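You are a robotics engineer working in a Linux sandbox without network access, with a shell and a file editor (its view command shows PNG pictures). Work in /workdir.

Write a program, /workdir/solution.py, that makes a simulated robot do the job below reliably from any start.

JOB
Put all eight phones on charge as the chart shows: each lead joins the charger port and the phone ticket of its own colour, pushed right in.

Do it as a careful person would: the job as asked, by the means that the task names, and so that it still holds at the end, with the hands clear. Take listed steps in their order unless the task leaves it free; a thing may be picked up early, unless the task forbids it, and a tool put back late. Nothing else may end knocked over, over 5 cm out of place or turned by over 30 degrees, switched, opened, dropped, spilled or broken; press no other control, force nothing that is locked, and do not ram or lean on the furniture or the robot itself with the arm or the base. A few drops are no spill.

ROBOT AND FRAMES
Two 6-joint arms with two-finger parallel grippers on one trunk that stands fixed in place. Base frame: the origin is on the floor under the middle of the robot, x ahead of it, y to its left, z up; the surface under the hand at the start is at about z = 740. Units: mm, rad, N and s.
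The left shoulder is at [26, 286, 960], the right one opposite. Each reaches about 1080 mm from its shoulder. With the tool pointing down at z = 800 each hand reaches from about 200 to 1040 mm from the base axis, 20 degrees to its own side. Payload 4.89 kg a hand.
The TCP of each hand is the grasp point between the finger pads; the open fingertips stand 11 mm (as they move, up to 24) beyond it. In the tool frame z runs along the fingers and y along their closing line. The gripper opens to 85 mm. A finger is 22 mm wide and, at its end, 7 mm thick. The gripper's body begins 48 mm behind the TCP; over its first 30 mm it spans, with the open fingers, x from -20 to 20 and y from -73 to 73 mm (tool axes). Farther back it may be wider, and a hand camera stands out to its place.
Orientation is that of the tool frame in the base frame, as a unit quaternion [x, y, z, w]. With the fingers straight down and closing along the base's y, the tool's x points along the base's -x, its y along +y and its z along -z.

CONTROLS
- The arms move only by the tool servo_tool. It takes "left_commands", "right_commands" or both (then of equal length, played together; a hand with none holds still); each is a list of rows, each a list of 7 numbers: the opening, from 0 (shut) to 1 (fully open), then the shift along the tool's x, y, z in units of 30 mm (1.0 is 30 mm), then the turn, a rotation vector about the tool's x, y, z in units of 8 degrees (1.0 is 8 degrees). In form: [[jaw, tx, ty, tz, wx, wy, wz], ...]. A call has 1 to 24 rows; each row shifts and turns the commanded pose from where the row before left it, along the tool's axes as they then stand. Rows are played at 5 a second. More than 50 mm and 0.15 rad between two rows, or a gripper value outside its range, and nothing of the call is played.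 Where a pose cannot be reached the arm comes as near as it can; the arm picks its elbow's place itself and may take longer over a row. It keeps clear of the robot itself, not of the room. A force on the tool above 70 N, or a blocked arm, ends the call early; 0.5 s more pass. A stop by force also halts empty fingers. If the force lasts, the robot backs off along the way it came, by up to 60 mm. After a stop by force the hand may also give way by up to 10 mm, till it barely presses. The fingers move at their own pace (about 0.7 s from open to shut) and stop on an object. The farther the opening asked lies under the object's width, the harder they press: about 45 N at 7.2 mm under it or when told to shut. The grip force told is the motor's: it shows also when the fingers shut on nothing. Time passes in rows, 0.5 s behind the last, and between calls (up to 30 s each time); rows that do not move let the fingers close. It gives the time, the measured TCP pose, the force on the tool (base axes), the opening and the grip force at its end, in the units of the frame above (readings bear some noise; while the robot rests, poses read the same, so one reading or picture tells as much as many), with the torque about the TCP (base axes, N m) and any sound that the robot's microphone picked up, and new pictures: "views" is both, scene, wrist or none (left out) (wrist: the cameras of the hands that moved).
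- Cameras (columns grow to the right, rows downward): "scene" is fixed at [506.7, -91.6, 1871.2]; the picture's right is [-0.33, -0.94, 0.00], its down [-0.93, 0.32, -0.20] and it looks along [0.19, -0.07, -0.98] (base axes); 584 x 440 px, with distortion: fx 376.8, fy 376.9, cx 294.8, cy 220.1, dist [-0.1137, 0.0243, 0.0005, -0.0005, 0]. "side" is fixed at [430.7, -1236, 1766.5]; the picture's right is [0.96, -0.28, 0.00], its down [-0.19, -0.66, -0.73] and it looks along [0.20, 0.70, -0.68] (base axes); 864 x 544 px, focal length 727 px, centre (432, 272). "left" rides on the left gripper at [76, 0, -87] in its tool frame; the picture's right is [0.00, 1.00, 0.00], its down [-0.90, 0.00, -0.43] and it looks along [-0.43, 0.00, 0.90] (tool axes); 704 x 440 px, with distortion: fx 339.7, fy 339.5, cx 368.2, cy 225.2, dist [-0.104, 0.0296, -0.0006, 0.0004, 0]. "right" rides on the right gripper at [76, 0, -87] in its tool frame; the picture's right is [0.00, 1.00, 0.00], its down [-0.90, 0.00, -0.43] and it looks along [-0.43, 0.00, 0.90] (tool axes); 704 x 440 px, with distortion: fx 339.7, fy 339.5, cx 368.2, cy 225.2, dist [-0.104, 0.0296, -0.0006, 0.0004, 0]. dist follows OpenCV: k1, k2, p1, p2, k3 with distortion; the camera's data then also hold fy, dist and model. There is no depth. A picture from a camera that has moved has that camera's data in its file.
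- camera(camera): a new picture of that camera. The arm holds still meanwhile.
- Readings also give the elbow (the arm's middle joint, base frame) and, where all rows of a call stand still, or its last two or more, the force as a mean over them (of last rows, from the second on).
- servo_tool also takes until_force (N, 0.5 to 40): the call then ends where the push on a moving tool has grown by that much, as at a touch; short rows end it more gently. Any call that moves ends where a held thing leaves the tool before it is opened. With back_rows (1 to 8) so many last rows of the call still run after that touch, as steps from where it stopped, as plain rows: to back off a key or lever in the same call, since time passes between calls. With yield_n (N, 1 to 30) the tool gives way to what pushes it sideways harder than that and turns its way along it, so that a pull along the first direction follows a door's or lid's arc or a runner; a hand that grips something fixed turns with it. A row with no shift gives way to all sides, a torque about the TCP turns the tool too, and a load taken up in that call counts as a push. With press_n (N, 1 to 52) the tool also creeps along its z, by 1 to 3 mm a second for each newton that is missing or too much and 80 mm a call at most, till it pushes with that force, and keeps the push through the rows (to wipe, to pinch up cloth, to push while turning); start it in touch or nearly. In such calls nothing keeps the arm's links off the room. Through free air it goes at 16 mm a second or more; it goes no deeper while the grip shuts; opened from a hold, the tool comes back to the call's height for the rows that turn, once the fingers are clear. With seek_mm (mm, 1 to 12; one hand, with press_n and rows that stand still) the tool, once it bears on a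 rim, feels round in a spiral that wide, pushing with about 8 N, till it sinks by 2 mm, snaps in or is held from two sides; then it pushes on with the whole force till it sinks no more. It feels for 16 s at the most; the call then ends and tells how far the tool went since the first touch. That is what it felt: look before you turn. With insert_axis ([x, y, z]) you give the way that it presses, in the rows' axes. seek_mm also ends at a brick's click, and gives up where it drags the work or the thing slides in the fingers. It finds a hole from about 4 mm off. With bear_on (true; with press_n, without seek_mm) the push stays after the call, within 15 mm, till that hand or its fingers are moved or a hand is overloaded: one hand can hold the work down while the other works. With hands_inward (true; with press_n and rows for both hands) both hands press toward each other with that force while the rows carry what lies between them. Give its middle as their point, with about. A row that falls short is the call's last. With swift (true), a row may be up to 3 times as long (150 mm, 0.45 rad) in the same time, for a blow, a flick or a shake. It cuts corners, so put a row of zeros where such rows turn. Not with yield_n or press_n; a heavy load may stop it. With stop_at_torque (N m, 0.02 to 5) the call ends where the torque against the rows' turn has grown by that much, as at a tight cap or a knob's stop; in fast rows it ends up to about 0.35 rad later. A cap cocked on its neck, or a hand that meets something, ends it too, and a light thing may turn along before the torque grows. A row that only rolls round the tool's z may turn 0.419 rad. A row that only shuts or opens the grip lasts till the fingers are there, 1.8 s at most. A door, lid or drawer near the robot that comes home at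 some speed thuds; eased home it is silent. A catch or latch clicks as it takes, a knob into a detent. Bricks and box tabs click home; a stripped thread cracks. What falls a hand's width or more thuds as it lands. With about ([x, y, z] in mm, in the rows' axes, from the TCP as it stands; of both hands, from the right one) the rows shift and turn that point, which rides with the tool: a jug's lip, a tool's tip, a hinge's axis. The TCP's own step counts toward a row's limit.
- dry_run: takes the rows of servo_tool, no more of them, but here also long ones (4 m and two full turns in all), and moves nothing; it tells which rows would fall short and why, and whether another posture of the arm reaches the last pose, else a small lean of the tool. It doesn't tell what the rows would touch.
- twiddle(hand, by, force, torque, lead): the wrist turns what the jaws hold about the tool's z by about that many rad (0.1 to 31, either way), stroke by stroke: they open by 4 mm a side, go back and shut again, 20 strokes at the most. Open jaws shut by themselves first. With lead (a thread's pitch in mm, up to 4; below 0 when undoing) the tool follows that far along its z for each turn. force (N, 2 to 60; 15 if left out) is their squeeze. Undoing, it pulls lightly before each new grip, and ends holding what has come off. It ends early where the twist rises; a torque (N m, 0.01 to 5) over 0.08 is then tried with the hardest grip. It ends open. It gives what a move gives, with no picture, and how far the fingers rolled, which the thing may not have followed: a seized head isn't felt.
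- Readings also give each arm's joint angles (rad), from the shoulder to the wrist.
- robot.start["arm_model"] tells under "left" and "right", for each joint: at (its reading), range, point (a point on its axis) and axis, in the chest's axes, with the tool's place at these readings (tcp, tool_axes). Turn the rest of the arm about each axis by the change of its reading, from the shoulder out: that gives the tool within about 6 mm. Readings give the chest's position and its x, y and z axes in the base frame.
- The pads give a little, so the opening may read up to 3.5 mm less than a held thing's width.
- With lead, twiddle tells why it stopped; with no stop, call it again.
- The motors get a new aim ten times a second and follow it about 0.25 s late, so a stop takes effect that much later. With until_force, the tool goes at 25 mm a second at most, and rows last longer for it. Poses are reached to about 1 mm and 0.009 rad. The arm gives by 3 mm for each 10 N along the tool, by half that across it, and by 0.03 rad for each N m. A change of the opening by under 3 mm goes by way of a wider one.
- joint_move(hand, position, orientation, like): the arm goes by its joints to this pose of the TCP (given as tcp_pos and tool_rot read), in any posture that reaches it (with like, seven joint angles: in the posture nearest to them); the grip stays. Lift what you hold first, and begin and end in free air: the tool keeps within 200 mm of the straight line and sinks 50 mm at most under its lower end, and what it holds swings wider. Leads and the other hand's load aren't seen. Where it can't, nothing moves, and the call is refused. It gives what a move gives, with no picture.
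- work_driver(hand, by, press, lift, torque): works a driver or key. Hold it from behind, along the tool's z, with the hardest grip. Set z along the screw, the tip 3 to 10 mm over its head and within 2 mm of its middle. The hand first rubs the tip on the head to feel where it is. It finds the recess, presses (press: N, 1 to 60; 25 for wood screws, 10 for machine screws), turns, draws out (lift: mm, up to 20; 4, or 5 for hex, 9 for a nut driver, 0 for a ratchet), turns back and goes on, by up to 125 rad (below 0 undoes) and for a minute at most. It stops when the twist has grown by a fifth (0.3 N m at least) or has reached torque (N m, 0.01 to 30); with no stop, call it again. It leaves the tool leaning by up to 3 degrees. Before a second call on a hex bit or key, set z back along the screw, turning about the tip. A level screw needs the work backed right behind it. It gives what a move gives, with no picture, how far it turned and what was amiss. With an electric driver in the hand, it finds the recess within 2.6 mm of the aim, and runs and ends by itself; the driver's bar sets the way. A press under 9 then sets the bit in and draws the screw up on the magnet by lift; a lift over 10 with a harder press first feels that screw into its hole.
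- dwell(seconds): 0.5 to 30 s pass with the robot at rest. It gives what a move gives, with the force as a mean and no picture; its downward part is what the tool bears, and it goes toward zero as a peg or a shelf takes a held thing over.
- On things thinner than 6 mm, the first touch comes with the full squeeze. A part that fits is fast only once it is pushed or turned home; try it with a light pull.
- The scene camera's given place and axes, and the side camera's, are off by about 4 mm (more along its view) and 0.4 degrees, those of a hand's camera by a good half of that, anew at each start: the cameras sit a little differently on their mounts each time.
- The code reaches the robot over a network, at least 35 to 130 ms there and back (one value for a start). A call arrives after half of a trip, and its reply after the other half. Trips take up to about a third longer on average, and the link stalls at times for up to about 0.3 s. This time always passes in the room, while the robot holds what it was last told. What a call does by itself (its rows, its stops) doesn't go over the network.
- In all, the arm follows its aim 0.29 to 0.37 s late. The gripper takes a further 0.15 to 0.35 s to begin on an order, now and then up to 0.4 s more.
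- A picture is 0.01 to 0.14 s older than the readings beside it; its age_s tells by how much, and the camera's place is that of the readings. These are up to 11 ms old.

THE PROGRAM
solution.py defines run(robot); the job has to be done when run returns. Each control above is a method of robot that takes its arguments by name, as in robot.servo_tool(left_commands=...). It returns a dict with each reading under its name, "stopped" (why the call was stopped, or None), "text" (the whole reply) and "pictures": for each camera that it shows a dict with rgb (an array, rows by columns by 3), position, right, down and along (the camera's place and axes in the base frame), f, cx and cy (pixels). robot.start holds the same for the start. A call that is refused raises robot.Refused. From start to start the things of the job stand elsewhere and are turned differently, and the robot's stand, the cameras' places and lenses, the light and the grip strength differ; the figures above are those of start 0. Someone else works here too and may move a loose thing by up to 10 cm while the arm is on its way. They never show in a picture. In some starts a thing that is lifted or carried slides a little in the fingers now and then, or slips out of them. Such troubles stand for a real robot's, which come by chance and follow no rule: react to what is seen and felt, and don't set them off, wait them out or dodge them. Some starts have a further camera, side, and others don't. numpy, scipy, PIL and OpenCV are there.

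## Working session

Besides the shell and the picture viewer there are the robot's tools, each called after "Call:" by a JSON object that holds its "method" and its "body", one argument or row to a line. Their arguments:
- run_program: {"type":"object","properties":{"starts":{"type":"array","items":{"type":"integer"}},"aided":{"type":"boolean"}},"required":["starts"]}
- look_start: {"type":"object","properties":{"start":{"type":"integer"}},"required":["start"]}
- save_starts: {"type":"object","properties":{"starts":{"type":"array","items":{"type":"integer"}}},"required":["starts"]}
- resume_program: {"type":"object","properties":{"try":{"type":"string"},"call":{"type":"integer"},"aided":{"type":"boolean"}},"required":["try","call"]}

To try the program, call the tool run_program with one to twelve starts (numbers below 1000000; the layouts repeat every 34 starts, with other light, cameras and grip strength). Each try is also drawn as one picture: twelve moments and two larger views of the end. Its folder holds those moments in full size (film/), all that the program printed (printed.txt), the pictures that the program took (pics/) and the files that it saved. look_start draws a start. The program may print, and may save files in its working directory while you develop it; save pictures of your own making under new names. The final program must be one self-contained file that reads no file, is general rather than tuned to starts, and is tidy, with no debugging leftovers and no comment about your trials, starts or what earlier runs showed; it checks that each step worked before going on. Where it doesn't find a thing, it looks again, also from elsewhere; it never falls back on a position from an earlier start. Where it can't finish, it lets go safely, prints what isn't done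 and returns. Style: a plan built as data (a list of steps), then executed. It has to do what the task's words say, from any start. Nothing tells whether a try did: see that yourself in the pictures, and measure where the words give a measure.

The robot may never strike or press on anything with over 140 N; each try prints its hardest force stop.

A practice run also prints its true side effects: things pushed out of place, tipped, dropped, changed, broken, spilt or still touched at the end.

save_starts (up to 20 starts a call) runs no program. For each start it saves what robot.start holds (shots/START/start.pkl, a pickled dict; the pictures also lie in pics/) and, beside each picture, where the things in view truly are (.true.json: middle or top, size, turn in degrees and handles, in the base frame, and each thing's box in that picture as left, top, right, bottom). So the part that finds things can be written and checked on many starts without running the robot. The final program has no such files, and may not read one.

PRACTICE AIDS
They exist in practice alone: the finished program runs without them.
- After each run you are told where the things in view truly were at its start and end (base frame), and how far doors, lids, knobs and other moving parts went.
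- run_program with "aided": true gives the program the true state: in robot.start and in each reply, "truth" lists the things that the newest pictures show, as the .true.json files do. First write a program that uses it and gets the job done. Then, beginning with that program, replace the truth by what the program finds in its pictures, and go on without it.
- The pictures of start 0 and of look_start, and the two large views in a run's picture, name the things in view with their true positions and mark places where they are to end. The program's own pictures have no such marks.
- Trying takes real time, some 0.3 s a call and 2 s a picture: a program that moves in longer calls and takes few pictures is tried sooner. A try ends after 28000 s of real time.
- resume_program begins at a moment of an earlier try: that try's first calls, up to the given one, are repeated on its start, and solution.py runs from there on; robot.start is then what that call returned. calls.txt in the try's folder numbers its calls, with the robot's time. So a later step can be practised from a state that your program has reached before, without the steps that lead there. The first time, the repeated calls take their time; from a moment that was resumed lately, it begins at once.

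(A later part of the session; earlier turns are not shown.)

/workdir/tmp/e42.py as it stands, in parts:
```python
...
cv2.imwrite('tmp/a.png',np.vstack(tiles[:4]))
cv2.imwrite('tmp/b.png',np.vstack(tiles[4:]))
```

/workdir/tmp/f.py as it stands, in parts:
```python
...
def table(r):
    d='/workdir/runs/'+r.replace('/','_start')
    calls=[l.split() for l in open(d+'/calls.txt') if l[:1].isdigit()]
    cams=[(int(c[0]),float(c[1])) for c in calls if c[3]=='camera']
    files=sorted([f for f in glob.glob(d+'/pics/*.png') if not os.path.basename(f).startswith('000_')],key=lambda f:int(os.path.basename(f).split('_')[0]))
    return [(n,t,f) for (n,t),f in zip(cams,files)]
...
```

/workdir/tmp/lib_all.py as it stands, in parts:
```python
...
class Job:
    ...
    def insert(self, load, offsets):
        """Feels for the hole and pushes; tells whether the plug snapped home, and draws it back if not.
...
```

Call:
{"method": "run_program", "body": {
  "starts": [2042,2044,2043,2048,2050,2052,2054,2056,2057,2058,2068,2069]
}}

```text
start 2042: the program ran to its end; ended at 1011 s after 560 calls; force stops 0; side effects: none; picture: runs/034_start2042/film.png
truly, at the start (base frame, mm): orange lead middle [763.0, -213.0, 742.0]; orange usb plug middle [736.0, -116.0, 744.0], turned 5.0 degrees; orange phone plug middle [772.0, -113.0, 743.0], turned 5.0 degrees; red lead middle [766.0, -10.0, 743.0]; red usb plug middle [754.0, 90.0, 745.0], turned -4.0 degrees; red phone plug middle [791.0, 92.0, 744.0], turned -4.0 degrees; yellow lead middle [717.0, -315.0, 742.0]; yellow usb plug middle [712.0, -417.0, 744.0], turned -172.0 degrees; yellow phone plug middle [747.0, -411.0, 743.0], turned -172.0 degrees; blue lead middle [759.0, 110.0, 742.0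]; blue usb plug middle [735.0, 209.0, 744.0], turned 4.0 degrees; blue phone plug middle [771.0, 211.0, 743.0], turned 4.0 degrees; green lead middle [816.0, -487.0, 742.0]; green usb plug middle [830.0, -573.0, 744.0], turned 174.0 degrees; green phone plug middle [865.0, -579.0, 744.0], turned 174.0 degrees; pink lead middle [646.0, -426.0, 742.0]
truly, at the end (base frame, mm): orange lead middle [788.0, -72.0, 779.0]; orange usb plug middle [818.0, -168.0, 771.0], turned -88.0 degrees; orange phone plug middle [899.0, -11.0, 810.0], turned -90.0 degrees; red lead middle [801.0, -142.0, 770.0]; red usb plug middle [818.0, -122.0, 770.0], turned -90.0 degrees; red phone plug middle [901.0, -86.0, 814.0], turned -90.0 degrees; yellow lead middle [778.0, -156.0, 770.0]; yellow usb plug middle [818.0, -212.0, 771.0], turned -90.0 degrees; yellow phone plug middle [899.0, -161.0, 810.0], turned -90.0 degrees; blue lead middle [798.0, -238.0, 768.0]; blue usb plug middle [818.0, -302.0, 770.0], turned -91.0 degrees; blue phone plug middle [899.0, -249.0, 810.0], turned -90.0 degrees; green lead middle [795.0, -324.0, 772.0]; green usb plug middle [818.0, -257.0, 770.0], turned -90.0 degrees; green phone plug middle [901.0, -324.0, 814.0], turned -90.0 degrees; pink lead middle [794.0, -350.0, 780.0]
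measure_sockets: the red phone wasn't found
plug_in red charger: other leads crowd the plug
All eight phones are on charge.

start 2044: the program ran to its end; ended at 802 s after 486 calls; force stops 0; side effects: none; picture: runs/034_start2044/film.png
truly, at the start (base frame, mm): orange lead middle [743.0, -206.0, 742.0]; orange usb plug middle [695.0, -121.0, 744.0], turned 27.0 degrees; orange phone plug middle [727.0, -105.0, 743.0], turned 27.0 degrees; red lead middle [663.0, 69.0, 742.0]; red usb plug middle [686.0, 168.0, 744.0], turned -24.0 degrees; red phone plug middle [720.0, 156.0, 744.0], turned -24.0 degrees; yellow lead middle [720.0, -290.0, 742.0]; yellow usb plug middle [705.0, -376.0, 744.0], turned 156.0 degrees; yellow phone plug middle [738.0, -390.0, 743.0], turned 156.0 degrees; blue lead middle [512.0, 45.0, 742.0]; blue usb plug middle [537.0, 143.0, 744.0], turned -25.0 degrees; blue phone plug middle [569.0, 128.0, 743.0], turned -25.0 degrees; green lead middle [816.0, -612.0, 742.0]; green usb plug middle [773.0, -704.0, 744.0], turned 165.0 degrees; green phone plug middle [807.0, -715.0, 744.0], turned 165.0 degrees; pink lead middle [604.0, -313.0, 742.0]
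truly, at the end (base frame, mm): orange lead middle [736.0, -20.0, 780.0]; orange usb plug middle [768.0, -117.0, 771.0], turned -90.0 degrees; orange phone plug middle [849.0, 39.0, 811.0], turned -90.0 degrees; red lead middle [749.0, -92.0, 768.0]; red usb plug middle [769.0, -72.0, 770.0], turned -90.0 degrees; red phone plug middle [851.0, -36.0, 814.0], turned -90.0 degrees; yellow lead middle [721.0, -127.0, 770.0]; yellow usb plug middle [769.0, -162.0, 770.0], turned -90.0 degrees; yellow phone plug middle [849.0, -111.0, 810.0], turned -90.0 degrees; blue lead middle [740.0, -188.0, 782.0]; blue usb plug middle [768.0, -253.0, 770.0], turned -90.0 degrees; blue phone plug middle [849.0, -199.0, 810.0], turned -90.0 degrees; green lead middle [753.0, -274.0, 772.0]; green usb plug middle [768.0, -208.0, 770.0], turned -90.0 degrees; green phone plug middle [851.0, -274.0, 814.0], turned -90.0 degrees; pink lead middle [736.0, -315.0, 769.0]
plug_in pink charger: the white lead lies where its loop will be
All eight phones are on charge.

start 2043: the program ran to its end; ended at 997 s after 562 calls; force stops 0; side effects: none; picture: runs/034_start2043/film.png
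truly, at the start (base frame, mm): orange lead middle [758.0, -71.0, 756.0]; orange usb plug middle [723.0, 7.0, 744.0], turned 39.0 degrees; orange phone plug middle [751.0, 29.0, 743.0], turned 39.0 degrees; red lead middle [685.0, 215.0, 742.0]; red usb plug middle [728.0, 306.0, 744.0], turned -36.0 degrees; red phone plug middle [759.0, 287.0, 744.0], turned -36.0 degrees; yellow lead middle [746.0, -323.0, 742.0]; yellow usb plug middle [701.0, -405.0, 744.0], turned 146.0 degrees; yellow phone plug middle [731.0, -425.0, 743.0], turned 146.0 degrees; blue lead middle [550.0, 149.0, 742.0]; blue usb plug middle [520.0, 245.0, 744.0], turned 7.0 degrees; blue phone plug middle [555.0, 249.0, 743.0], turned 7.0 degrees; green lead middle [768.0, -469.0, 743.0]; green usb plug middle [794.0, -529.0, 744.0], turned 171.0 degrees; green phone plug middle [830.0, -537.0, 744.0], turned 171.0 degrees; pink lead middle [628.0, -177.0, 742.0]
truly, at the end (base frame, mm): orange lead middle [730.0, 34.0, 779.0]; orange usb plug middle [768.0, -67.0, 770.0], turned -90.0 degrees; orange phone plug middle [849.0, 88.0, 810.0], turned -90.0 degrees; red lead middle [745.0, -38.0, 768.0]; red usb plug middle [769.0, -23.0, 770.0], turned -90.0 degrees; red phone plug middle [851.0, 14.0, 814.0], turned -90.0 degrees; yellow lead middle [722.0, -69.0, 771.0]; yellow usb plug middle [769.0, -112.0, 770.0], turned -90.0 degrees; yellow phone plug middle [849.0, -61.0, 810.0], turned -90.0 degrees; blue lead middle [743.0, -139.0, 774.0]; blue usb plug middle [768.0, -203.0, 770.0], turned -90.0 degrees; blue phone plug middle [849.0, -149.0, 810.0], turned -90.0 degrees; green lead middle [738.0, -216.0, 771.0]; green usb plug middle [768.0, -158.0, 770.0], turned -90.0 degrees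; green phone plug middle [851.0, -224.0, 814.0], turned -90.0 degrees; pink lead middle [746.0, -260.0, 765.0]
plug_in orange charger: the fingers shut to 17.2 mm
plug_in orange charger: the right hand was stopped in row 9 (right hand): the held thing left the tool; the commanded pose is now the measured one
All eight phones are on charge.

start 2048: the program ran to its end; ended at 766 s after 441 calls; force stops 0; side effects: none; picture: runs/034_start2048/film.png
truly, at the start (base frame, mm): orange lead middle [781.0, -112.0, 742.0]; orange usb plug middle [723.0, -29.0, 744.0], turned 25.0 degrees; orange phone plug middle [756.0, -14.0, 743.0], turned 25.0 degrees; red lead middle [782.0, 169.0, 742.0]; red usb plug middle [825.0, 261.0, 744.0], turned -36.0 degrees; red phone plug middle [856.0, 242.0, 744.0], turned -36.0 degrees; yellow lead middle [790.0, -278.0, 742.0]; yellow usb plug middle [778.0, -378.0, 744.0], turned -176.0 degrees; yellow phone plug middle [814.0, -376.0, 743.0], turned -176.0 degrees; blue lead middle [670.0, 73.0, 742.0]; blue usb plug middle [597.0, 143.0, 744.0], turned 36.0 degrees; blue phone plug middle [626.0, 164.0, 743.0], turned 36.0 degrees; green lead middle [792.0, -489.0, 742.0]; green usb plug middle [788.0, -591.0, 744.0], turned -172.0 degrees; green phone plug middle [824.0, -588.0, 744.0], turned -172.0 degrees; pink lead middle [691.0, -235.0, 742.0]
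truly, at the end (base frame, mm): orange lead middle [788.0, 79.0, 779.0]; orange usb plug middle [818.0, -18.0, 771.0], turned -91.0 degrees; orange phone plug middle [899.0, 139.0, 810.0], turned -90.0 degrees; red lead middle [794.0, 11.0, 769.0]; red usb plug middle [819.0, 27.0, 770.0], turned -90.0 degrees; red phone plug middle [901.0, 64.0, 814.0], turned -90.0 degrees; yellow lead middle [778.0, -5.0, 771.0]; yellow usb plug middle [818.0, -62.0, 771.0], turned -90.0 degrees; yellow phone plug middle [899.0, -11.0, 811.0], turned -90.0 degrees; blue lead middle [795.0, -89.0, 769.0]; blue usb plug middle [818.0, -152.0, 770.0], turned -90.0 degrees; blue phone plug middle [899.0, -99.0, 810.0], turned -90.0 degrees; green lead middle [790.0, -176.0, 781.0]; green usb plug middle [819.0, -107.0, 770.0], turned -90.0 degrees; green phone plug middle [901.0, -174.0, 814.0], turned -90.0 degrees; pink lead middle [797.0, -214.0, 767.0]
All eight phones are on charge.

start 2050: the program ran to its end; ended at 1303 s after 755 calls; force stops 0; side effects: cb purple lead a on the floor; cb purple lead b on the floor; picture: runs/034_start2050/film.png
truly, at the start (base frame, mm): orange lead middle [657.0, -141.0, 742.0]; orange usb plug middle [676.0, -49.0, 744.0], turned -32.0 degrees; orange phone plug middle [723.0, -55.0, 743.0], turned -31.0 degrees; red lead middle [654.0, 214.0, 742.0]; red usb plug middle [663.0, 313.0, 744.0], turned -17.0 degrees; red phone plug middle [699.0, 310.0, 744.0], turned -18.0 degrees; yellow lead middle [652.0, -192.0, 745.0]; yellow usb plug middle [637.0, -284.0, 744.0], turned -169.0 degrees; yellow phone plug middle [680.0, -296.0, 743.0], turned -171.0 degrees; blue lead middle [630.0, 105.0, 743.0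]; blue usb plug middle [574.0, 191.0, 744.0], turned 23.0 degrees; blue phone plug middle [608.0, 202.0, 744.0], turned 24.0 degrees; green lead middle [735.0, -510.0, 742.0]; green usb plug middle [679.0, -594.0, 744.0], turned 157.0 degrees; green phone plug middle [712.0, -611.0, 744.0], turned 157.0 degrees; pink lead middle [523.0, -131.0, 743.0]
truly, at the end (base frame, mm): orange lead middle [736.0, 79.0, 780.0]; orange usb plug middle [768.0, -18.0, 770.0], turned -90.0 degrees; orange phone plug middle [849.0, 139.0, 810.0], turned -90.0 degrees; red lead middle [744.0, 12.0, 768.0]; red usb plug middle [769.0, 27.0, 770.0], turned -90.0 degrees; red phone plug middle [851.0, 64.0, 814.0], turned -90.0 degrees; yellow lead middle [727.0, -7.0, 770.0]; yellow usb plug middle [769.0, -63.0, 770.0], turned -90.0 degrees; yellow phone plug middle [849.0, -11.0, 810.0], turned -90.0 degrees; blue lead middle [747.0, -88.0, 769.0]; blue usb plug middle [768.0, -153.0, 770.0], turned -90.0 degrees; blue phone plug middle [849.0, -99.0, 810.0], turned -90.0 degrees; green lead middle [741.0, -177.0, 779.0]; green usb plug middle [769.0, -108.0, 770.0], turned -90.0 degrees; green phone plug middle [851.0, -174.0, 814.0], turned -90.0 degrees; pink lead middle [738.0, -208.0, 769.0]
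plug_in purple charger: the plug wasn't found
free_lead purple: the cable can't be pinched
plug_in purple charger: the plug wasn't found
free_lead purple: the cable can't be pinched
plug_in purple charger: the plug wasn't found
free_lead purple: the cable can't be pinched
plug_in purple charger: the plug wasn't found
free_lead purple: the cable can't be pinched
plug_in purple charger: the plug wasn't found
free_lead purple: the cable can't be pinched
plug_in purple charger: the plug wasn't found
free_lead purple: the cable can't be pinched
Not plugged in: purple at the charger, purple at the phone

start 2052: the program ran to its end; ended at 713 s after 424 calls; force stops 0; side effects: none; picture: runs/034_start2052/film.png
truly, at the start (base frame, mm): orange lead middle [708.0, -125.0, 744.0]; orange usb plug middle [686.0, -17.0, 744.0], turned -2.0 degrees; orange phone plug middle [784.0, -47.0, 744.0], turned -33.0 degrees; red lead middle [811.0, 97.0, 742.0]; red usb plug middle [805.0, 195.0, 744.0], turned 1.0 degrees; red phone plug middle [841.0, 198.0, 744.0], turned 1.0 degrees; yellow lead middle [724.0, -142.0, 742.0]; yellow usb plug middle [731.0, -251.0, 744.0], turned -165.0 degrees; yellow phone plug middle [775.0, -222.0, 743.0], turned -170.0 degrees; blue lead middle [628.0, 215.0, 742.0]; blue usb plug middle [658.0, 312.0, 744.0], turned -28.0 degrees; blue phone plug middle [690.0, 295.0, 743.0], turned -28.0 degrees; green lead middle [702.0, -498.0, 742.0]; green usb plug middle [749.0, -587.0, 744.0], turned -142.0 degrees; green phone plug middle [779.0, -567.0, 744.0], turned -142.0 degrees; pink lead middle [579.0, -146.0, 743.0]
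truly, at the end (base frame, mm): orange lead middle [787.0, 79.0, 779.0]; orange usb plug middle [819.0, -18.0, 770.0], turned -90.0 degrees; orange phone plug middle [899.0, 139.0, 810.0], turned -90.0 degrees; red lead middle [797.0, 88.0, 776.0]; red usb plug middle [819.0, 27.0, 770.0], turned -90.0 degrees; red phone plug middle [901.0, 63.0, 813.0], turned -90.0 degrees; yellow lead middle [779.0, -5.0, 768.0]; yellow usb plug middle [819.0, -62.0, 770.0], turned -90.0 degrees; yellow phone plug middle [899.0, -11.0, 810.0], turned -90.0 degrees; blue lead middle [792.0, -87.0, 780.0]; blue usb plug middle [818.0, -153.0, 770.0], turned -90.0 degrees; blue phone plug middle [899.0, -99.0, 810.0], turned -90.0 degrees; green lead middle [799.0, -177.0, 772.0]; green usb plug middle [819.0, -108.0, 770.0], turned -90.0 degrees; green phone plug middle [901.0, -174.0, 814.0], turned -90.0 degrees; pink lead middle [793.0, -200.0, 779.0]
All eight phones are on charge.

start 2054: the program ran to its end; ended at 870 s after 525 calls; force stops 0; side effects: none; picture: runs/034_start2054/film.png
truly, at the start (base frame, mm): orange lead middle [720.0, -209.0, 744.0]; orange usb plug middle [750.0, -112.0, 745.0], turned -28.0 degrees; orange phone plug middle [783.0, -131.0, 744.0], turned -28.0 degrees; red lead middle [863.0, 13.0, 742.0]; red usb plug middle [849.0, 109.0, 744.0], turned 9.0 degrees; red phone plug middle [885.0, 116.0, 744.0], turned 9.0 degrees; yellow lead middle [832.0, -311.0, 742.0]; yellow usb plug middle [795.0, -405.0, 744.0], turned 169.0 degrees; yellow phone plug middle [830.0, -412.0, 743.0], turned 169.0 degrees; blue lead middle [618.0, 152.0, 742.0]; blue usb plug middle [664.0, 242.0, 744.0], turned -37.0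 degrees; blue phone plug middle [693.0, 220.0, 743.0], turned -37.0 degrees; green lead middle [819.0, -565.0, 742.0]; green usb plug middle [789.0, -662.0, 744.0], turned 173.0 degrees; green phone plug middle [825.0, -669.0, 744.0], turned 173.0 degrees; pink lead middle [643.0, -253.0, 742.0]
truly, at the end (base frame, mm): orange lead middle [839.0, -19.0, 775.0]; orange usb plug middle [868.0, -118.0, 770.0], turned -90.0 degrees; orange phone plug middle [949.0, 39.0, 811.0], turned -90.0 degrees; red lead middle [845.0, -12.0, 777.0]; red usb plug middle [869.0, -73.0, 770.0], turned -90.0 degrees; red phone plug middle [951.0, -35.0, 814.0], turned -90.0 degrees; yellow lead middle [829.0, -105.0, 768.0]; yellow usb plug middle [869.0, -162.0, 770.0], turned -90.0 degrees; yellow phone plug middle [949.0, -111.0, 810.0], turned -90.0 degrees; blue lead middle [840.0, -188.0, 782.0]; blue usb plug middle [869.0, -252.0, 770.0], turned -90.0 degrees; blue phone plug middle [949.0, -199.0, 810.0], turned -90.0 degrees; green lead middle [845.0, -276.0, 771.0]; green usb plug middle [869.0, -208.0, 770.0], turned -90.0 degrees; green phone plug middle [951.0, -274.0, 814.0], turned -90.0 degrees; pink lead middle [836.0, -309.0, 771.0]
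plug_in pink charger: the plug didn't go in
All eight phones are on charge.

start 2056: the program ran to its end; ended at 1043 s after 592 calls; force stops 0; side effects: none; picture: runs/034_start2056/film.png
truly, at the start (base frame, mm): orange lead middle [792.0, -54.0, 742.0]; orange usb plug middle [770.0, 45.0, 744.0], turned 2.0 degrees; orange phone plug middle [806.0, 46.0, 743.0], turned 2.0 degrees; red lead middle [717.0, 74.0, 742.0]; red usb plug middle [717.0, 177.0, 744.0], turned -28.0 degrees; red phone plug middle [750.0, 162.0, 744.0], turned -28.0 degrees; yellow lead middle [775.0, -286.0, 742.0]; yellow usb plug middle [732.0, -377.0, 744.0], turned 165.0 degrees; yellow phone plug middle [766.0, -386.0, 743.0], turned 165.0 degrees; blue lead middle [654.0, 113.0, 742.0]; blue usb plug middle [582.0, 184.0, 744.0], turned 35.0 degrees; blue phone plug middle [612.0, 205.0, 743.0], turned 35.0 degrees; green lead middle [682.0, -536.0, 742.0]; green usb plug middle [705.0, -637.0, 744.0], turned -142.0 degrees; green phone plug middle [735.0, -617.0, 744.0], turned -142.0 degrees; pink lead middle [642.0, -266.0, 742.0]
truly, at the end (base frame, mm): orange lead middle [790.0, 29.0, 777.0]; orange usb plug middle [818.0, -68.0, 771.0], turned -91.0 degrees; orange phone plug middle [899.0, 88.0, 810.0], turned -90.0 degrees; red lead middle [816.0, -59.0, 780.0]; red usb plug middle [819.0, -23.0, 770.0], turned -90.0 degrees; red phone plug middle [901.0, 13.0, 813.0], turned -89.0 degrees; yellow lead middle [778.0, -56.0, 768.0]; yellow usb plug middle [818.0, -112.0, 770.0], turned -90.0 degrees; yellow phone plug middle [899.0, -61.0, 810.0], turned -90.0 degrees; blue lead middle [799.0, -141.0, 776.0]; blue usb plug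 middle [818.0, -203.0, 770.0], turned -90.0 degrees; blue phone plug middle [899.0, -149.0, 810.0], turned -90.0 degrees; green lead middle [804.0, -152.0, 771.0]; green usb plug middle [818.0, -158.0, 770.0], turned -89.0 degrees; green phone plug middle [901.0, -224.0, 813.0], turned -90.0 degrees; pink lead middle [798.0, -260.0, 766.0]
plug_in yellow charger: the plug didn't go in
All eight phones are on charge.

start 2057: the program ran to its end; ended at 801 s after 481 calls; force stops 0; side effects: none; picture: runs/034_start2057/film.png
truly, at the start (base frame, mm): orange lead middle [710.0, -130.0, 742.0]; orange usb plug middle [660.0, -42.0, 744.0], turned 19.0 degrees; orange phone plug middle [695.0, -31.0, 743.0], turned 19.0 degrees; red lead middle [805.0, 157.0, 742.0]; red usb plug middle [737.0, 233.0, 744.0], turned 31.0 degrees; red phone plug middle [767.0, 254.0, 744.0], turned 31.0 degrees; yellow lead middle [741.0, -186.0, 749.0]; yellow usb plug middle [686.0, -264.0, 744.0], turned 143.0 degrees; yellow phone plug middle [715.0, -285.0, 744.0], turned 143.0 degrees; blue lead middle [649.0, 188.0, 742.0]; blue usb plug middle [631.0, 287.0, 744.0], turned 0.0 degrees; blue phone plug middle [667.0, 287.0, 743.0], turned 0.0 degrees; green lead middle [721.0, -366.0, 742.0]; green usb plug middle [746.0, -465.0, 744.0], turned -156.0 degrees; green phone plug middle [780.0, -452.0, 744.0], turned -156.0 degrees; pink lead middle [538.0, -162.0, 744.0]
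truly, at the end (base frame, mm): orange lead middle [731.0, 26.0, 791.0]; orange usb plug middle [768.0, -68.0, 770.0], turned -90.0 degrees; orange phone plug middle [849.0, 89.0, 811.0], turned -90.0 degrees; red lead middle [748.0, 38.0, 779.0]; red usb plug middle [769.0, -22.0, 770.0], turned -90.0 degrees; red phone plug middle [851.0, 14.0, 814.0], turned -90.0 degrees; yellow lead middle [723.0, -62.0, 772.0]; yellow usb plug middle [769.0, -112.0, 770.0], turned -90.0 degrees; yellow phone plug middle [849.0, -61.0, 810.0], turned -90.0 degrees; blue lead middle [740.0, -137.0, 782.0]; blue usb plug middle [768.0, -202.0, 770.0], turned -90.0 degrees; blue phone plug middle [849.0, -149.0, 810.0], turned -90.0 degrees; green lead middle [746.0, -227.0, 773.0]; green usb plug middle [768.0, -157.0, 770.0], turned -90.0 degrees; green phone plug middle [851.0, -225.0, 814.0], turned -90.0 degrees; pink lead middle [743.0, -250.0, 779.0]
plug_in yellow charger: the right hand was stopped in row 8 (right hand): the held thing left the tool; the commanded pose is now the measured one
plug_in red phone: something is in the fingers' way
All eight phones are on charge.

start 2058: the program ran to its end; ended at 1145 s after 641 calls; force stops 0; side effects: none; picture: runs/034_start2058/film.png
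truly, at the start (base frame, mm): orange lead middle [773.0, -14.0, 742.0]; orange usb plug middle [770.0, 87.0, 744.0], turned -9.0 degrees; orange phone plug middle [806.0, 81.0, 743.0], turned -9.0 degrees; red lead middle [719.0, 102.0, 742.0]; red usb plug middle [764.0, 193.0, 744.0], turned -36.0 degrees; red phone plug middle [794.0, 174.0, 744.0], turned -36.0 degrees; yellow lead middle [714.0, -175.0, 744.0]; yellow usb plug middle [755.0, -269.0, 745.0], turned -147.0 degrees; yellow phone plug middle [785.0, -245.0, 743.0], turned -147.0 degrees; blue lead middle [682.0, 205.0, 742.0]; blue usb plug middle [662.0, 305.0, 744.0], turned 1.0 degrees; blue phone plug middle [698.0, 305.0, 743.0], turned 1.0 degrees; green lead middle [696.0, -394.0, 744.0]; green usb plug middle [731.0, -487.0, 744.0], turned -148.0 degrees; green phone plug middle [765.0, -475.0, 744.0], turned -150.0 degrees; pink lead middle [684.0, -170.0, 744.0]
truly, at the end (base frame, mm): orange lead middle [786.0, 79.0, 780.0]; orange usb plug middle [819.0, -17.0, 770.0], turned -90.0 degrees; orange phone plug middle [899.0, 139.0, 810.0], turned -90.0 degrees; red lead middle [797.0, 10.0, 768.0]; red usb plug middle [819.0, 27.0, 770.0], turned -90.0 degrees; red phone plug middle [901.0, 64.0, 814.0], turned -90.0 degrees; yellow lead middle [793.0, 1.0, 783.0]; yellow usb plug middle [819.0, -62.0, 770.0], turned 90.0 degrees; yellow phone plug middle [899.0, -11.0, 810.0], turned 90.0 degrees; blue lead middle [795.0, -87.0, 772.0]; blue usb plug middle [818.0, -153.0, 770.0], turned -90.0 degrees; blue phone plug middle [899.0, -99.0, 810.0], turned -90.0 degrees; green lead middle [789.0, -176.0, 782.0]; green usb plug middle [818.0, -107.0, 770.0], turned -90.0 degrees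; green phone plug middle [901.0, -174.0, 814.0], turned -90.0 degrees; pink lead middle [796.0, -214.0, 766.0]
set_aside pink charger: the right hand was stopped in row 7 (right hand): the held thing left the tool; the commanded pose is now the measured one
plug_in yellow charger: other leads crowd the plug
All eight phones are on charge.

start 2068: the program ran to its end; ended at 840 s after 492 calls; force stops 0; side effects: none; picture: runs/034_start2068/film.png
truly, at the start (base frame, mm): orange lead middle [797.0, -144.0, 742.0]; orange usb plug middle [723.0, -75.0, 744.0], turned 37.0 degrees; orange phone plug middle [752.0, -54.0, 743.0], turned 37.0 degrees; red lead middle [915.0, -7.0, 743.0]; red usb plug middle [890.0, 90.0, 744.0], turned 7.0 degrees; red phone plug middle [925.0, 97.0, 744.0], turned 7.0 degrees; yellow lead middle [807.0, -279.0, 742.0]; yellow usb plug middle [742.0, -356.0, 744.0], turned 150.0 degrees; yellow phone plug middle [774.0, -374.0, 743.0], turned 150.0 degrees; blue lead middle [638.0, -55.0, 742.0]; blue usb plug middle [649.0, 46.0, 744.0], turned -16.0 degrees; blue phone plug middle [683.0, 35.0, 743.0], turned -16.0 degrees; green lead middle [864.0, -559.0, 742.0]; green usb plug middle [807.0, -642.0, 744.0], turned 156.0 degrees; green phone plug middle [839.0, -659.0, 744.0], turned 156.0 degrees; pink lead middle [662.0, -294.0, 742.0]
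truly, at the end (base frame, mm): orange lead middle [837.0, -71.0, 782.0]; orange usb plug middle [868.0, -167.0, 771.0], turned -91.0 degrees; orange phone plug middle [949.0, -11.0, 810.0], turned -90.0 degrees; red lead middle [843.0, -64.0, 767.0]; red usb plug middle [868.0, -122.0, 769.0], turned -90.0 degrees; red phone plug middle [951.0, -86.0, 814.0], turned -90.0 degrees; yellow lead middle [829.0, -156.0, 767.0]; yellow usb plug middle [869.0, -213.0, 770.0], turned -90.0 degrees; yellow phone plug middle [949.0, -161.0, 810.0], turned -90.0 degrees; blue lead middle [841.0, -237.0, 781.0]; blue usb plug middle [869.0, -303.0, 770.0], turned -90.0 degrees; blue phone plug middle [949.0, -249.0, 810.0], turned -90.0 degrees; green lead middle [852.0, -326.0, 768.0]; green usb plug middle [869.0, -258.0, 770.0], turned -90.0 degrees; green phone plug middle [951.0, -324.0, 814.0], turned -90.0 degrees; pink lead middle [836.0, -363.0, 767.0]
All eight phones are on charge.

start 2069: the program ran to its end; ended at 853 s after 478 calls; force stops 0; side effects: none; picture: runs/034_start2069/film.png
truly, at the start (base frame, mm): orange lead middle [667.0, -161.0, 742.0]; orange usb plug middle [695.0, -65.0, 744.0], turned -26.0 degrees; orange phone plug middle [728.0, -79.0, 743.0], turned -27.0 degrees; red lead middle [746.0, 142.0, 742.0]; red usb plug middle [705.0, 235.0, 744.0], turned 13.0 degrees; red phone plug middle [739.0, 246.0, 744.0], turned 13.0 degrees; yellow lead middle [794.0, -296.0, 742.0]; yellow usb plug middle [808.0, -396.0, 744.0], turned -162.0 degrees; yellow phone plug middle [843.0, -385.0, 743.0], turned -162.0 degrees; blue lead middle [649.0, 91.0, 742.0]; blue usb plug middle [636.0, 190.0, 744.0],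 turned -16.0 degrees; blue phone plug middle [671.0, 180.0, 743.0], turned -16.0 degrees; green lead middle [797.0, -474.0, 742.0]; green usb plug middle [789.0, -574.0, 744.0], turned -177.0 degrees; green phone plug middle [825.0, -574.0, 744.0], turned -177.0 degrees; pink lead middle [590.0, -154.0, 744.0]
truly, at the end (base frame, mm): orange lead middle [788.0, 79.0, 780.0]; orange usb plug middle [819.0, -18.0, 770.0], turned -90.0 degrees; orange phone plug middle [899.0, 138.0, 810.0], turned -90.0 degrees; red lead middle [797.0, 10.0, 768.0]; red usb plug middle [819.0, 27.0, 770.0], turned -90.0 degrees; red phone plug middle [901.0, 64.0, 813.0], turned -90.0 degrees; yellow lead middle [779.0, -3.0, 771.0]; yellow usb plug middle [819.0, -63.0, 770.0], turned -90.0 degrees; yellow phone plug middle [899.0, -11.0, 810.0], turned -90.0 degrees; blue lead middle [779.0, -118.0, 801.0]; blue usb plug middle [819.0, -153.0, 770.0], turned -90.0 degrees; blue phone plug middle [899.0, -99.0, 811.0], turned -90.0 degrees; green lead middle [804.0, -175.0, 772.0]; green usb plug middle [818.0, -108.0, 770.0], turned -90.0 degrees; green phone plug middle [901.0, -174.0, 814.0], turned -90.0 degrees; pink lead middle [786.0, -215.0, 768.0]
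All eight phones are on charge.
```

```bash
cd /workdir && python tmp/f.py list 034/2050 18 260; ls runs/034_start2050/film; python - <<'E'
import sys; sys.path.insert(0,'tmp')
from f import *
rows=[]
for s in (2042,2044,2043,2048,2052,2054,2056,2057,2058,2068,2069):
    T=table(f'034/{s}')[-6:]
    ims=[cv2.resize(cv2.imread(T[i][2]),(704,440))[0:235,90:640] for i in (5,3,1)]
    im=np.hstack(ims); cv2.putText(im,str(s),(4,16),0,.6,(0,0,255),2); rows.append(im)
cv2.imwrite('tmp/b.png',np.vstack(rows[:6])); cv2.imwrite('tmp/c.png',np.vstack(rows[6:]))
E
```

```text
18 r 652 -312 946 | 20 r 660 -512 1108 | 22 r 528 -529 1139 | 24 r 528 -260 1135 | 26 r 530 -2 1140 | 29 l 531 271 1139 | 31 l 660 252 1107 | 34 r 703 -211 961 | 36 r 638 -235 964 | 51 r 659 -511 1107 | 53 r 529 -530 1139 | 55 r 528 -261 1137 | 57 r 529 -1 1136 | 60 l 531 270 1138 | 62 l 661 252 1108 | 64 l 602 -96 961 | 66 l 668 -121 963 | 81 l 660 251 1108 | 83 l 531 271 1137 | 85 l 530 2 1138 | 87 l 512 -236 1140 | 90 r 530 -530 1137 | 92 r 659 -511 1107 | 94 r 580 -145 962 | 96 r 513 -170 962 | 103 r 556 -242 1248 | 106 r 621 -218 1054 | 115 r 494 -141 1057 | 117 r 546 -213 963 | 119 r 612 -187 962 | 126 r 723 -251 979 | 136 r 568 99 962 | 138 r 627 140 963 | 145 r 557 -151 1247 | 148 r 620 -180 1053 | 158 r 493 -256 1057 | 160 r 620 -210 962 | 162 r 549 -211 962 | 169 r 725 -100 978 | 179 l 603 249 961 | 181 l 672 239 963 | 188 l 558 28 1249 | 191 l 624 1 1053 | 201 l 495 -75 1059 | 203 l 629 11 962 | 205 l 556 7 963 | 212 l 719 66 978 | 221 l 664 436 961 | 223 l 663 366 964 | 230 l 557 -16 1249 | 233 l 623 -45 1053 | 243 l 498 -118 1057 | 245 l 622 -64 964 | 247 l 551 -62 963 | 254 l 728 140 976
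00_0s.png
01_42s.png
02_90s.png
03_145s.png
04_207s.png
05_291s.png
06_449s.png
07_620s.png
08_813s.png
09_950s.png
10_1113s.png
11_1303s.png
```

View /workdir/tmp/b.png

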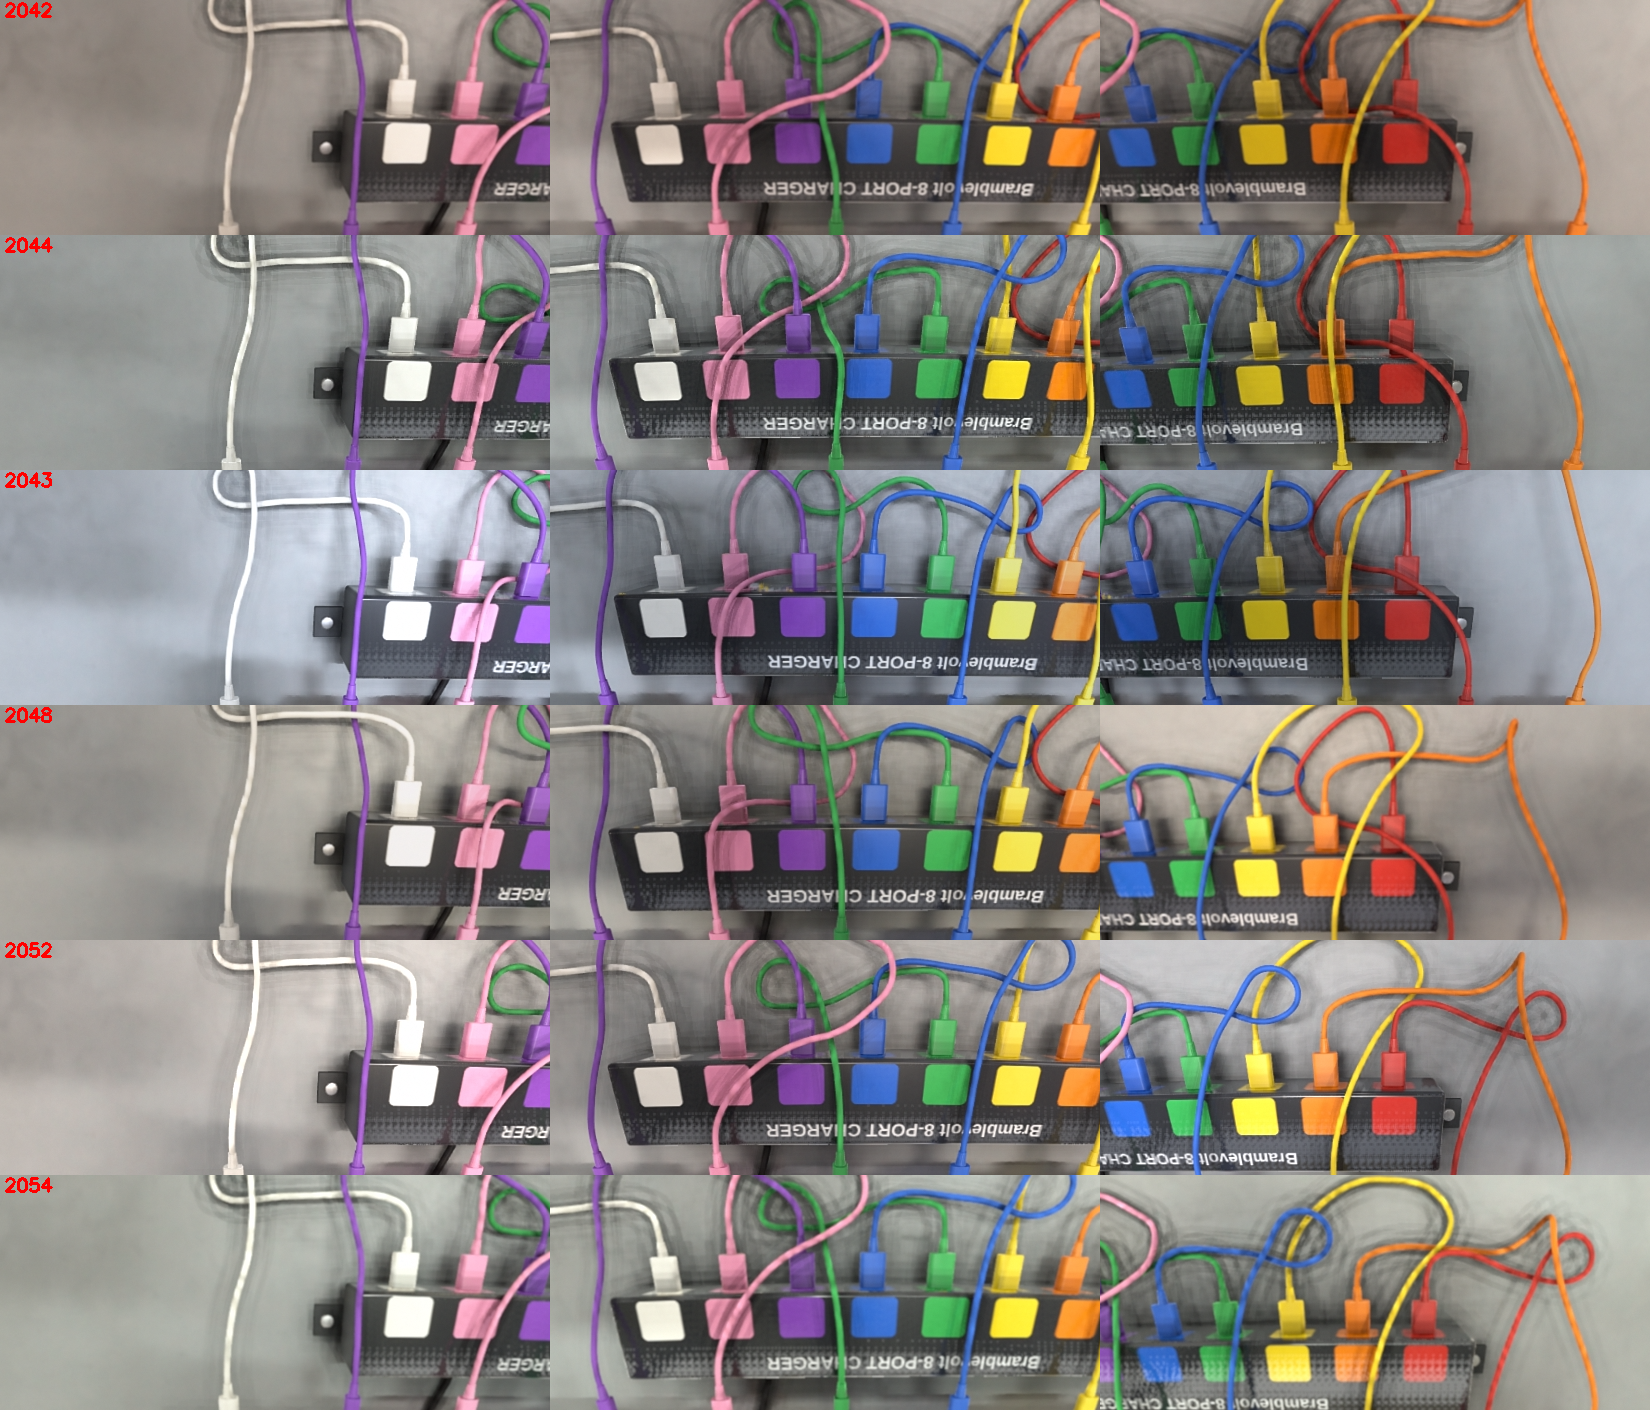

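View /workdir/tmp/c.png

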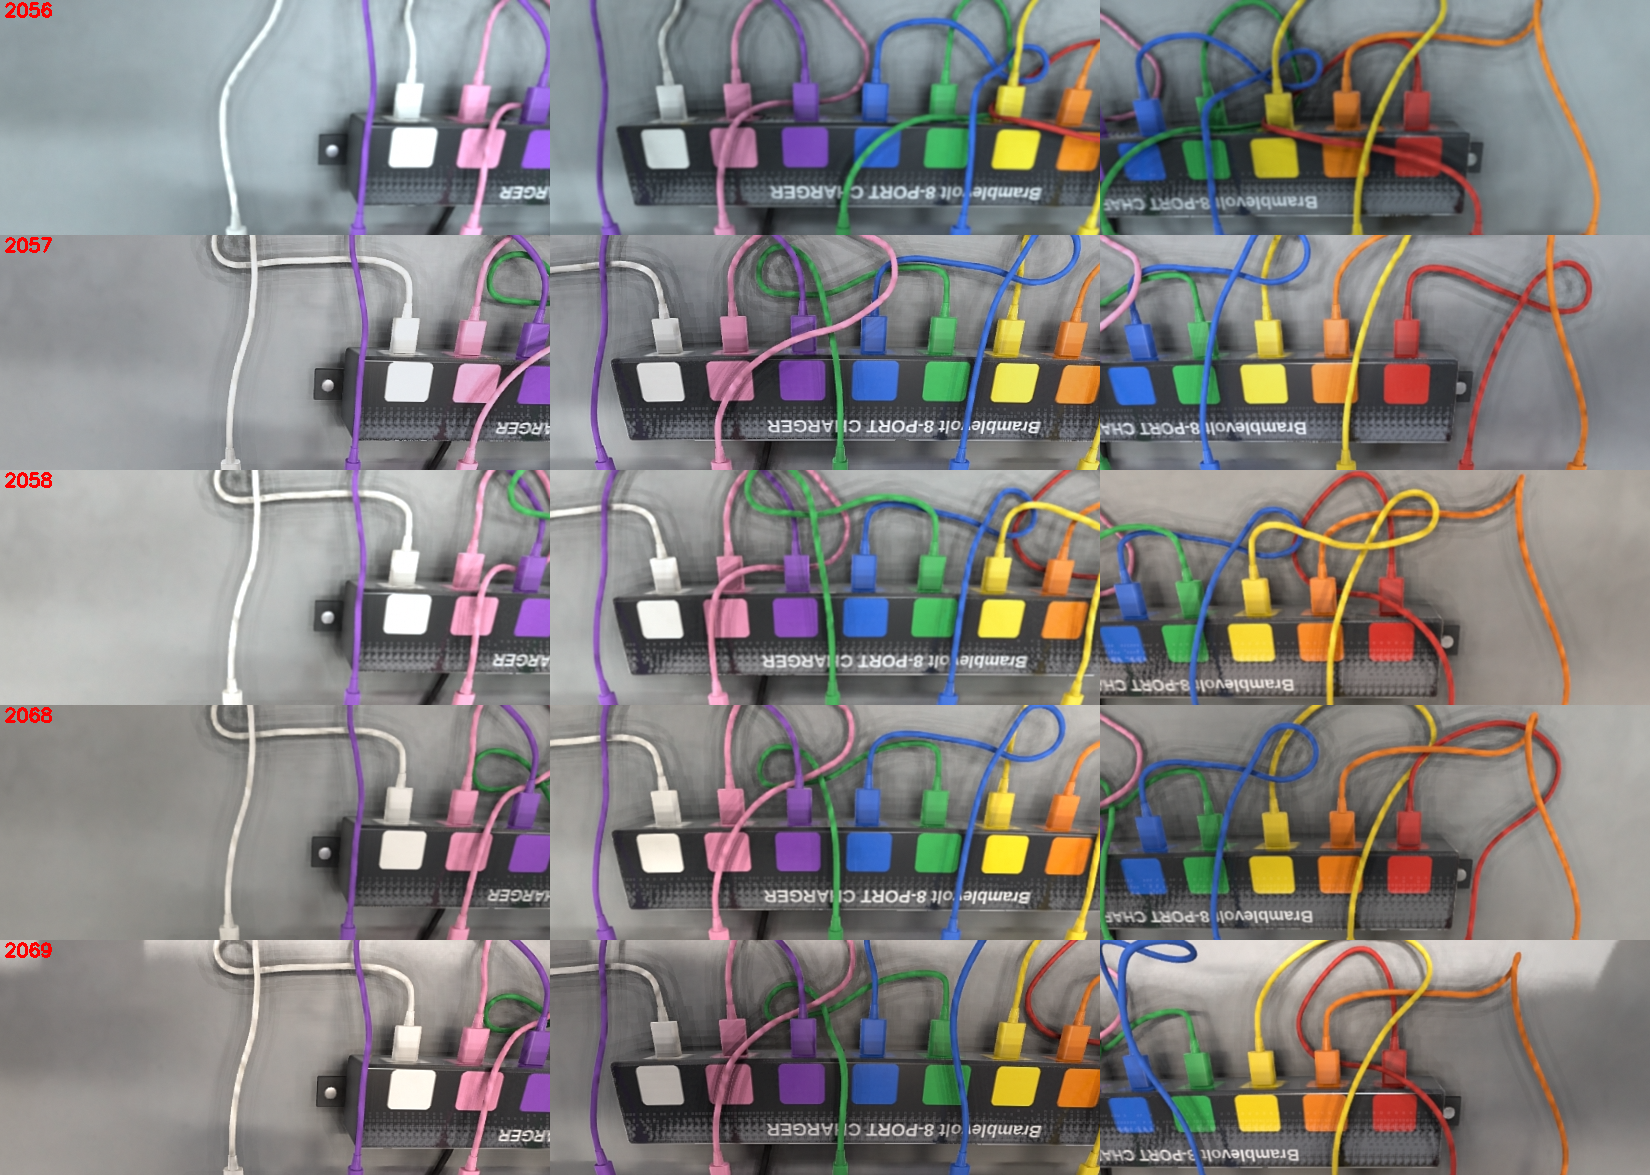

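View /workdir/runs/034_start2050/film.png

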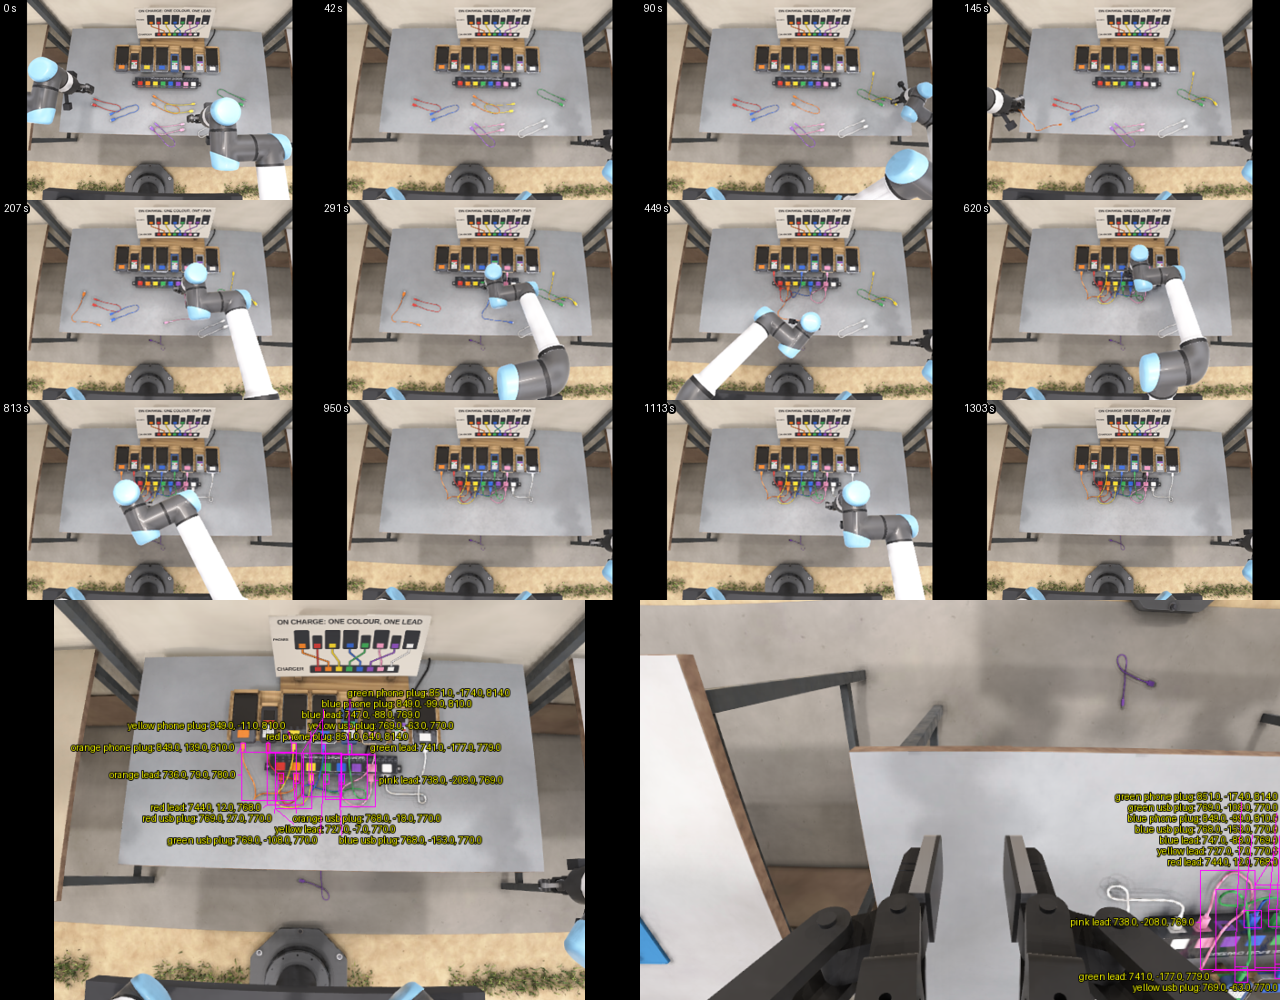

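```bash
cd /workdir && md5sum solution.py old/solution_v12_final.py && wc -l solution.py && python -m py_compile solution.py && echo compiled && grep -nE "open\(|imwrite|pickle|truth|np\.load|np\.save|DEBUG|debug|TODO|start [0-9]|trial" solution.py | head -20; ls -d */ | head -40
```

```text
12462e23fe9861f1d6fbf4ac4a83a53f  solution.py
12462e23fe9861f1d6fbf4ac4a83a53f  old/solution_v12_final.py
1810 solution.py
compiled
__pycache__/
dev/
old/
pics/
runs/
shots/
start0/
tmp/
```

```bash
cd /workdir && ls runs | tail -5; d=$(ls -d runs/*034* | head -1); echo $d; ls $d; for f in $(find runs -path '*034*' -name printed.txt | sort); do echo "== $f"; cat $f | tail -12; done
```

```text
034_start2056
034_start2057
034_start2058
034_start2068
034_start2069
runs/034_start2042
calls.txt
film
film.png
pics
printed.txt
solution.py
== runs/034_start2042/printed.txt
measure_sockets: the red phone wasn't found
plug_in red charger: other leads crowd the plug
All eight phones are on charge.
== runs/034_start2043/printed.txt
plug_in orange charger: the fingers shut to 17.2 mm
plug_in orange charger: the right hand was stopped in row 9 (right hand): the held thing left the tool; the commanded pose is now the measured one
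All eight phones are on charge.
== runs/034_start2044/printed.txt
plug_in pink charger: the white lead lies where its loop will be
All eight phones are on charge.
== runs/034_start2048/printed.txt
All eight phones are on charge.
== runs/034_start2050/printed.txt
free_lead purple: the cable can't be pinched
plug_in purple charger: the plug wasn't found
free_lead purple: the cable can't be pinched
plug_in purple charger: the plug wasn't found
free_lead purple: the cable can't be pinched
plug_in purple charger: the plug wasn't found
free_lead purple: the cable can't be pinched
plug_in purple charger: the plug wasn't found
free_lead purple: the cable can't be pinched
plug_in purple charger: the plug wasn't found
free_lead purple: the cable can't be pinched
Not plugged in: purple at the charger, purple at the phone
== runs/034_start2052/printed.txt
All eight phones are on charge.
== runs/034_start2054/printed.txt
plug_in pink charger: the plug didn't go in
All eight phones are on charge.
== runs/034_start2056/printed.txt
plug_in yellow charger: the plug didn't go in
All eight phones are on charge.
== runs/034_start2057/printed.txt
plug_in yellow charger: the right hand was stopped in row 8 (right hand): the held thing left the tool; the commanded pose is now the measured one
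plug_in red phone: something is in the fingers' way
All eight phones are on charge.
== runs/034_start2058/printed.txt
set_aside pink charger: the right hand was stopped in row 7 (right hand): the held thing left the tool; the commanded pose is now the measured one
plug_in yellow charger: other leads crowd the plug
All eight phones are on charge.
== runs/034_start2068/printed.txt
All eight phones are on charge.
== runs/034_start2069/printed.txt
All eight phones are on charge.
```

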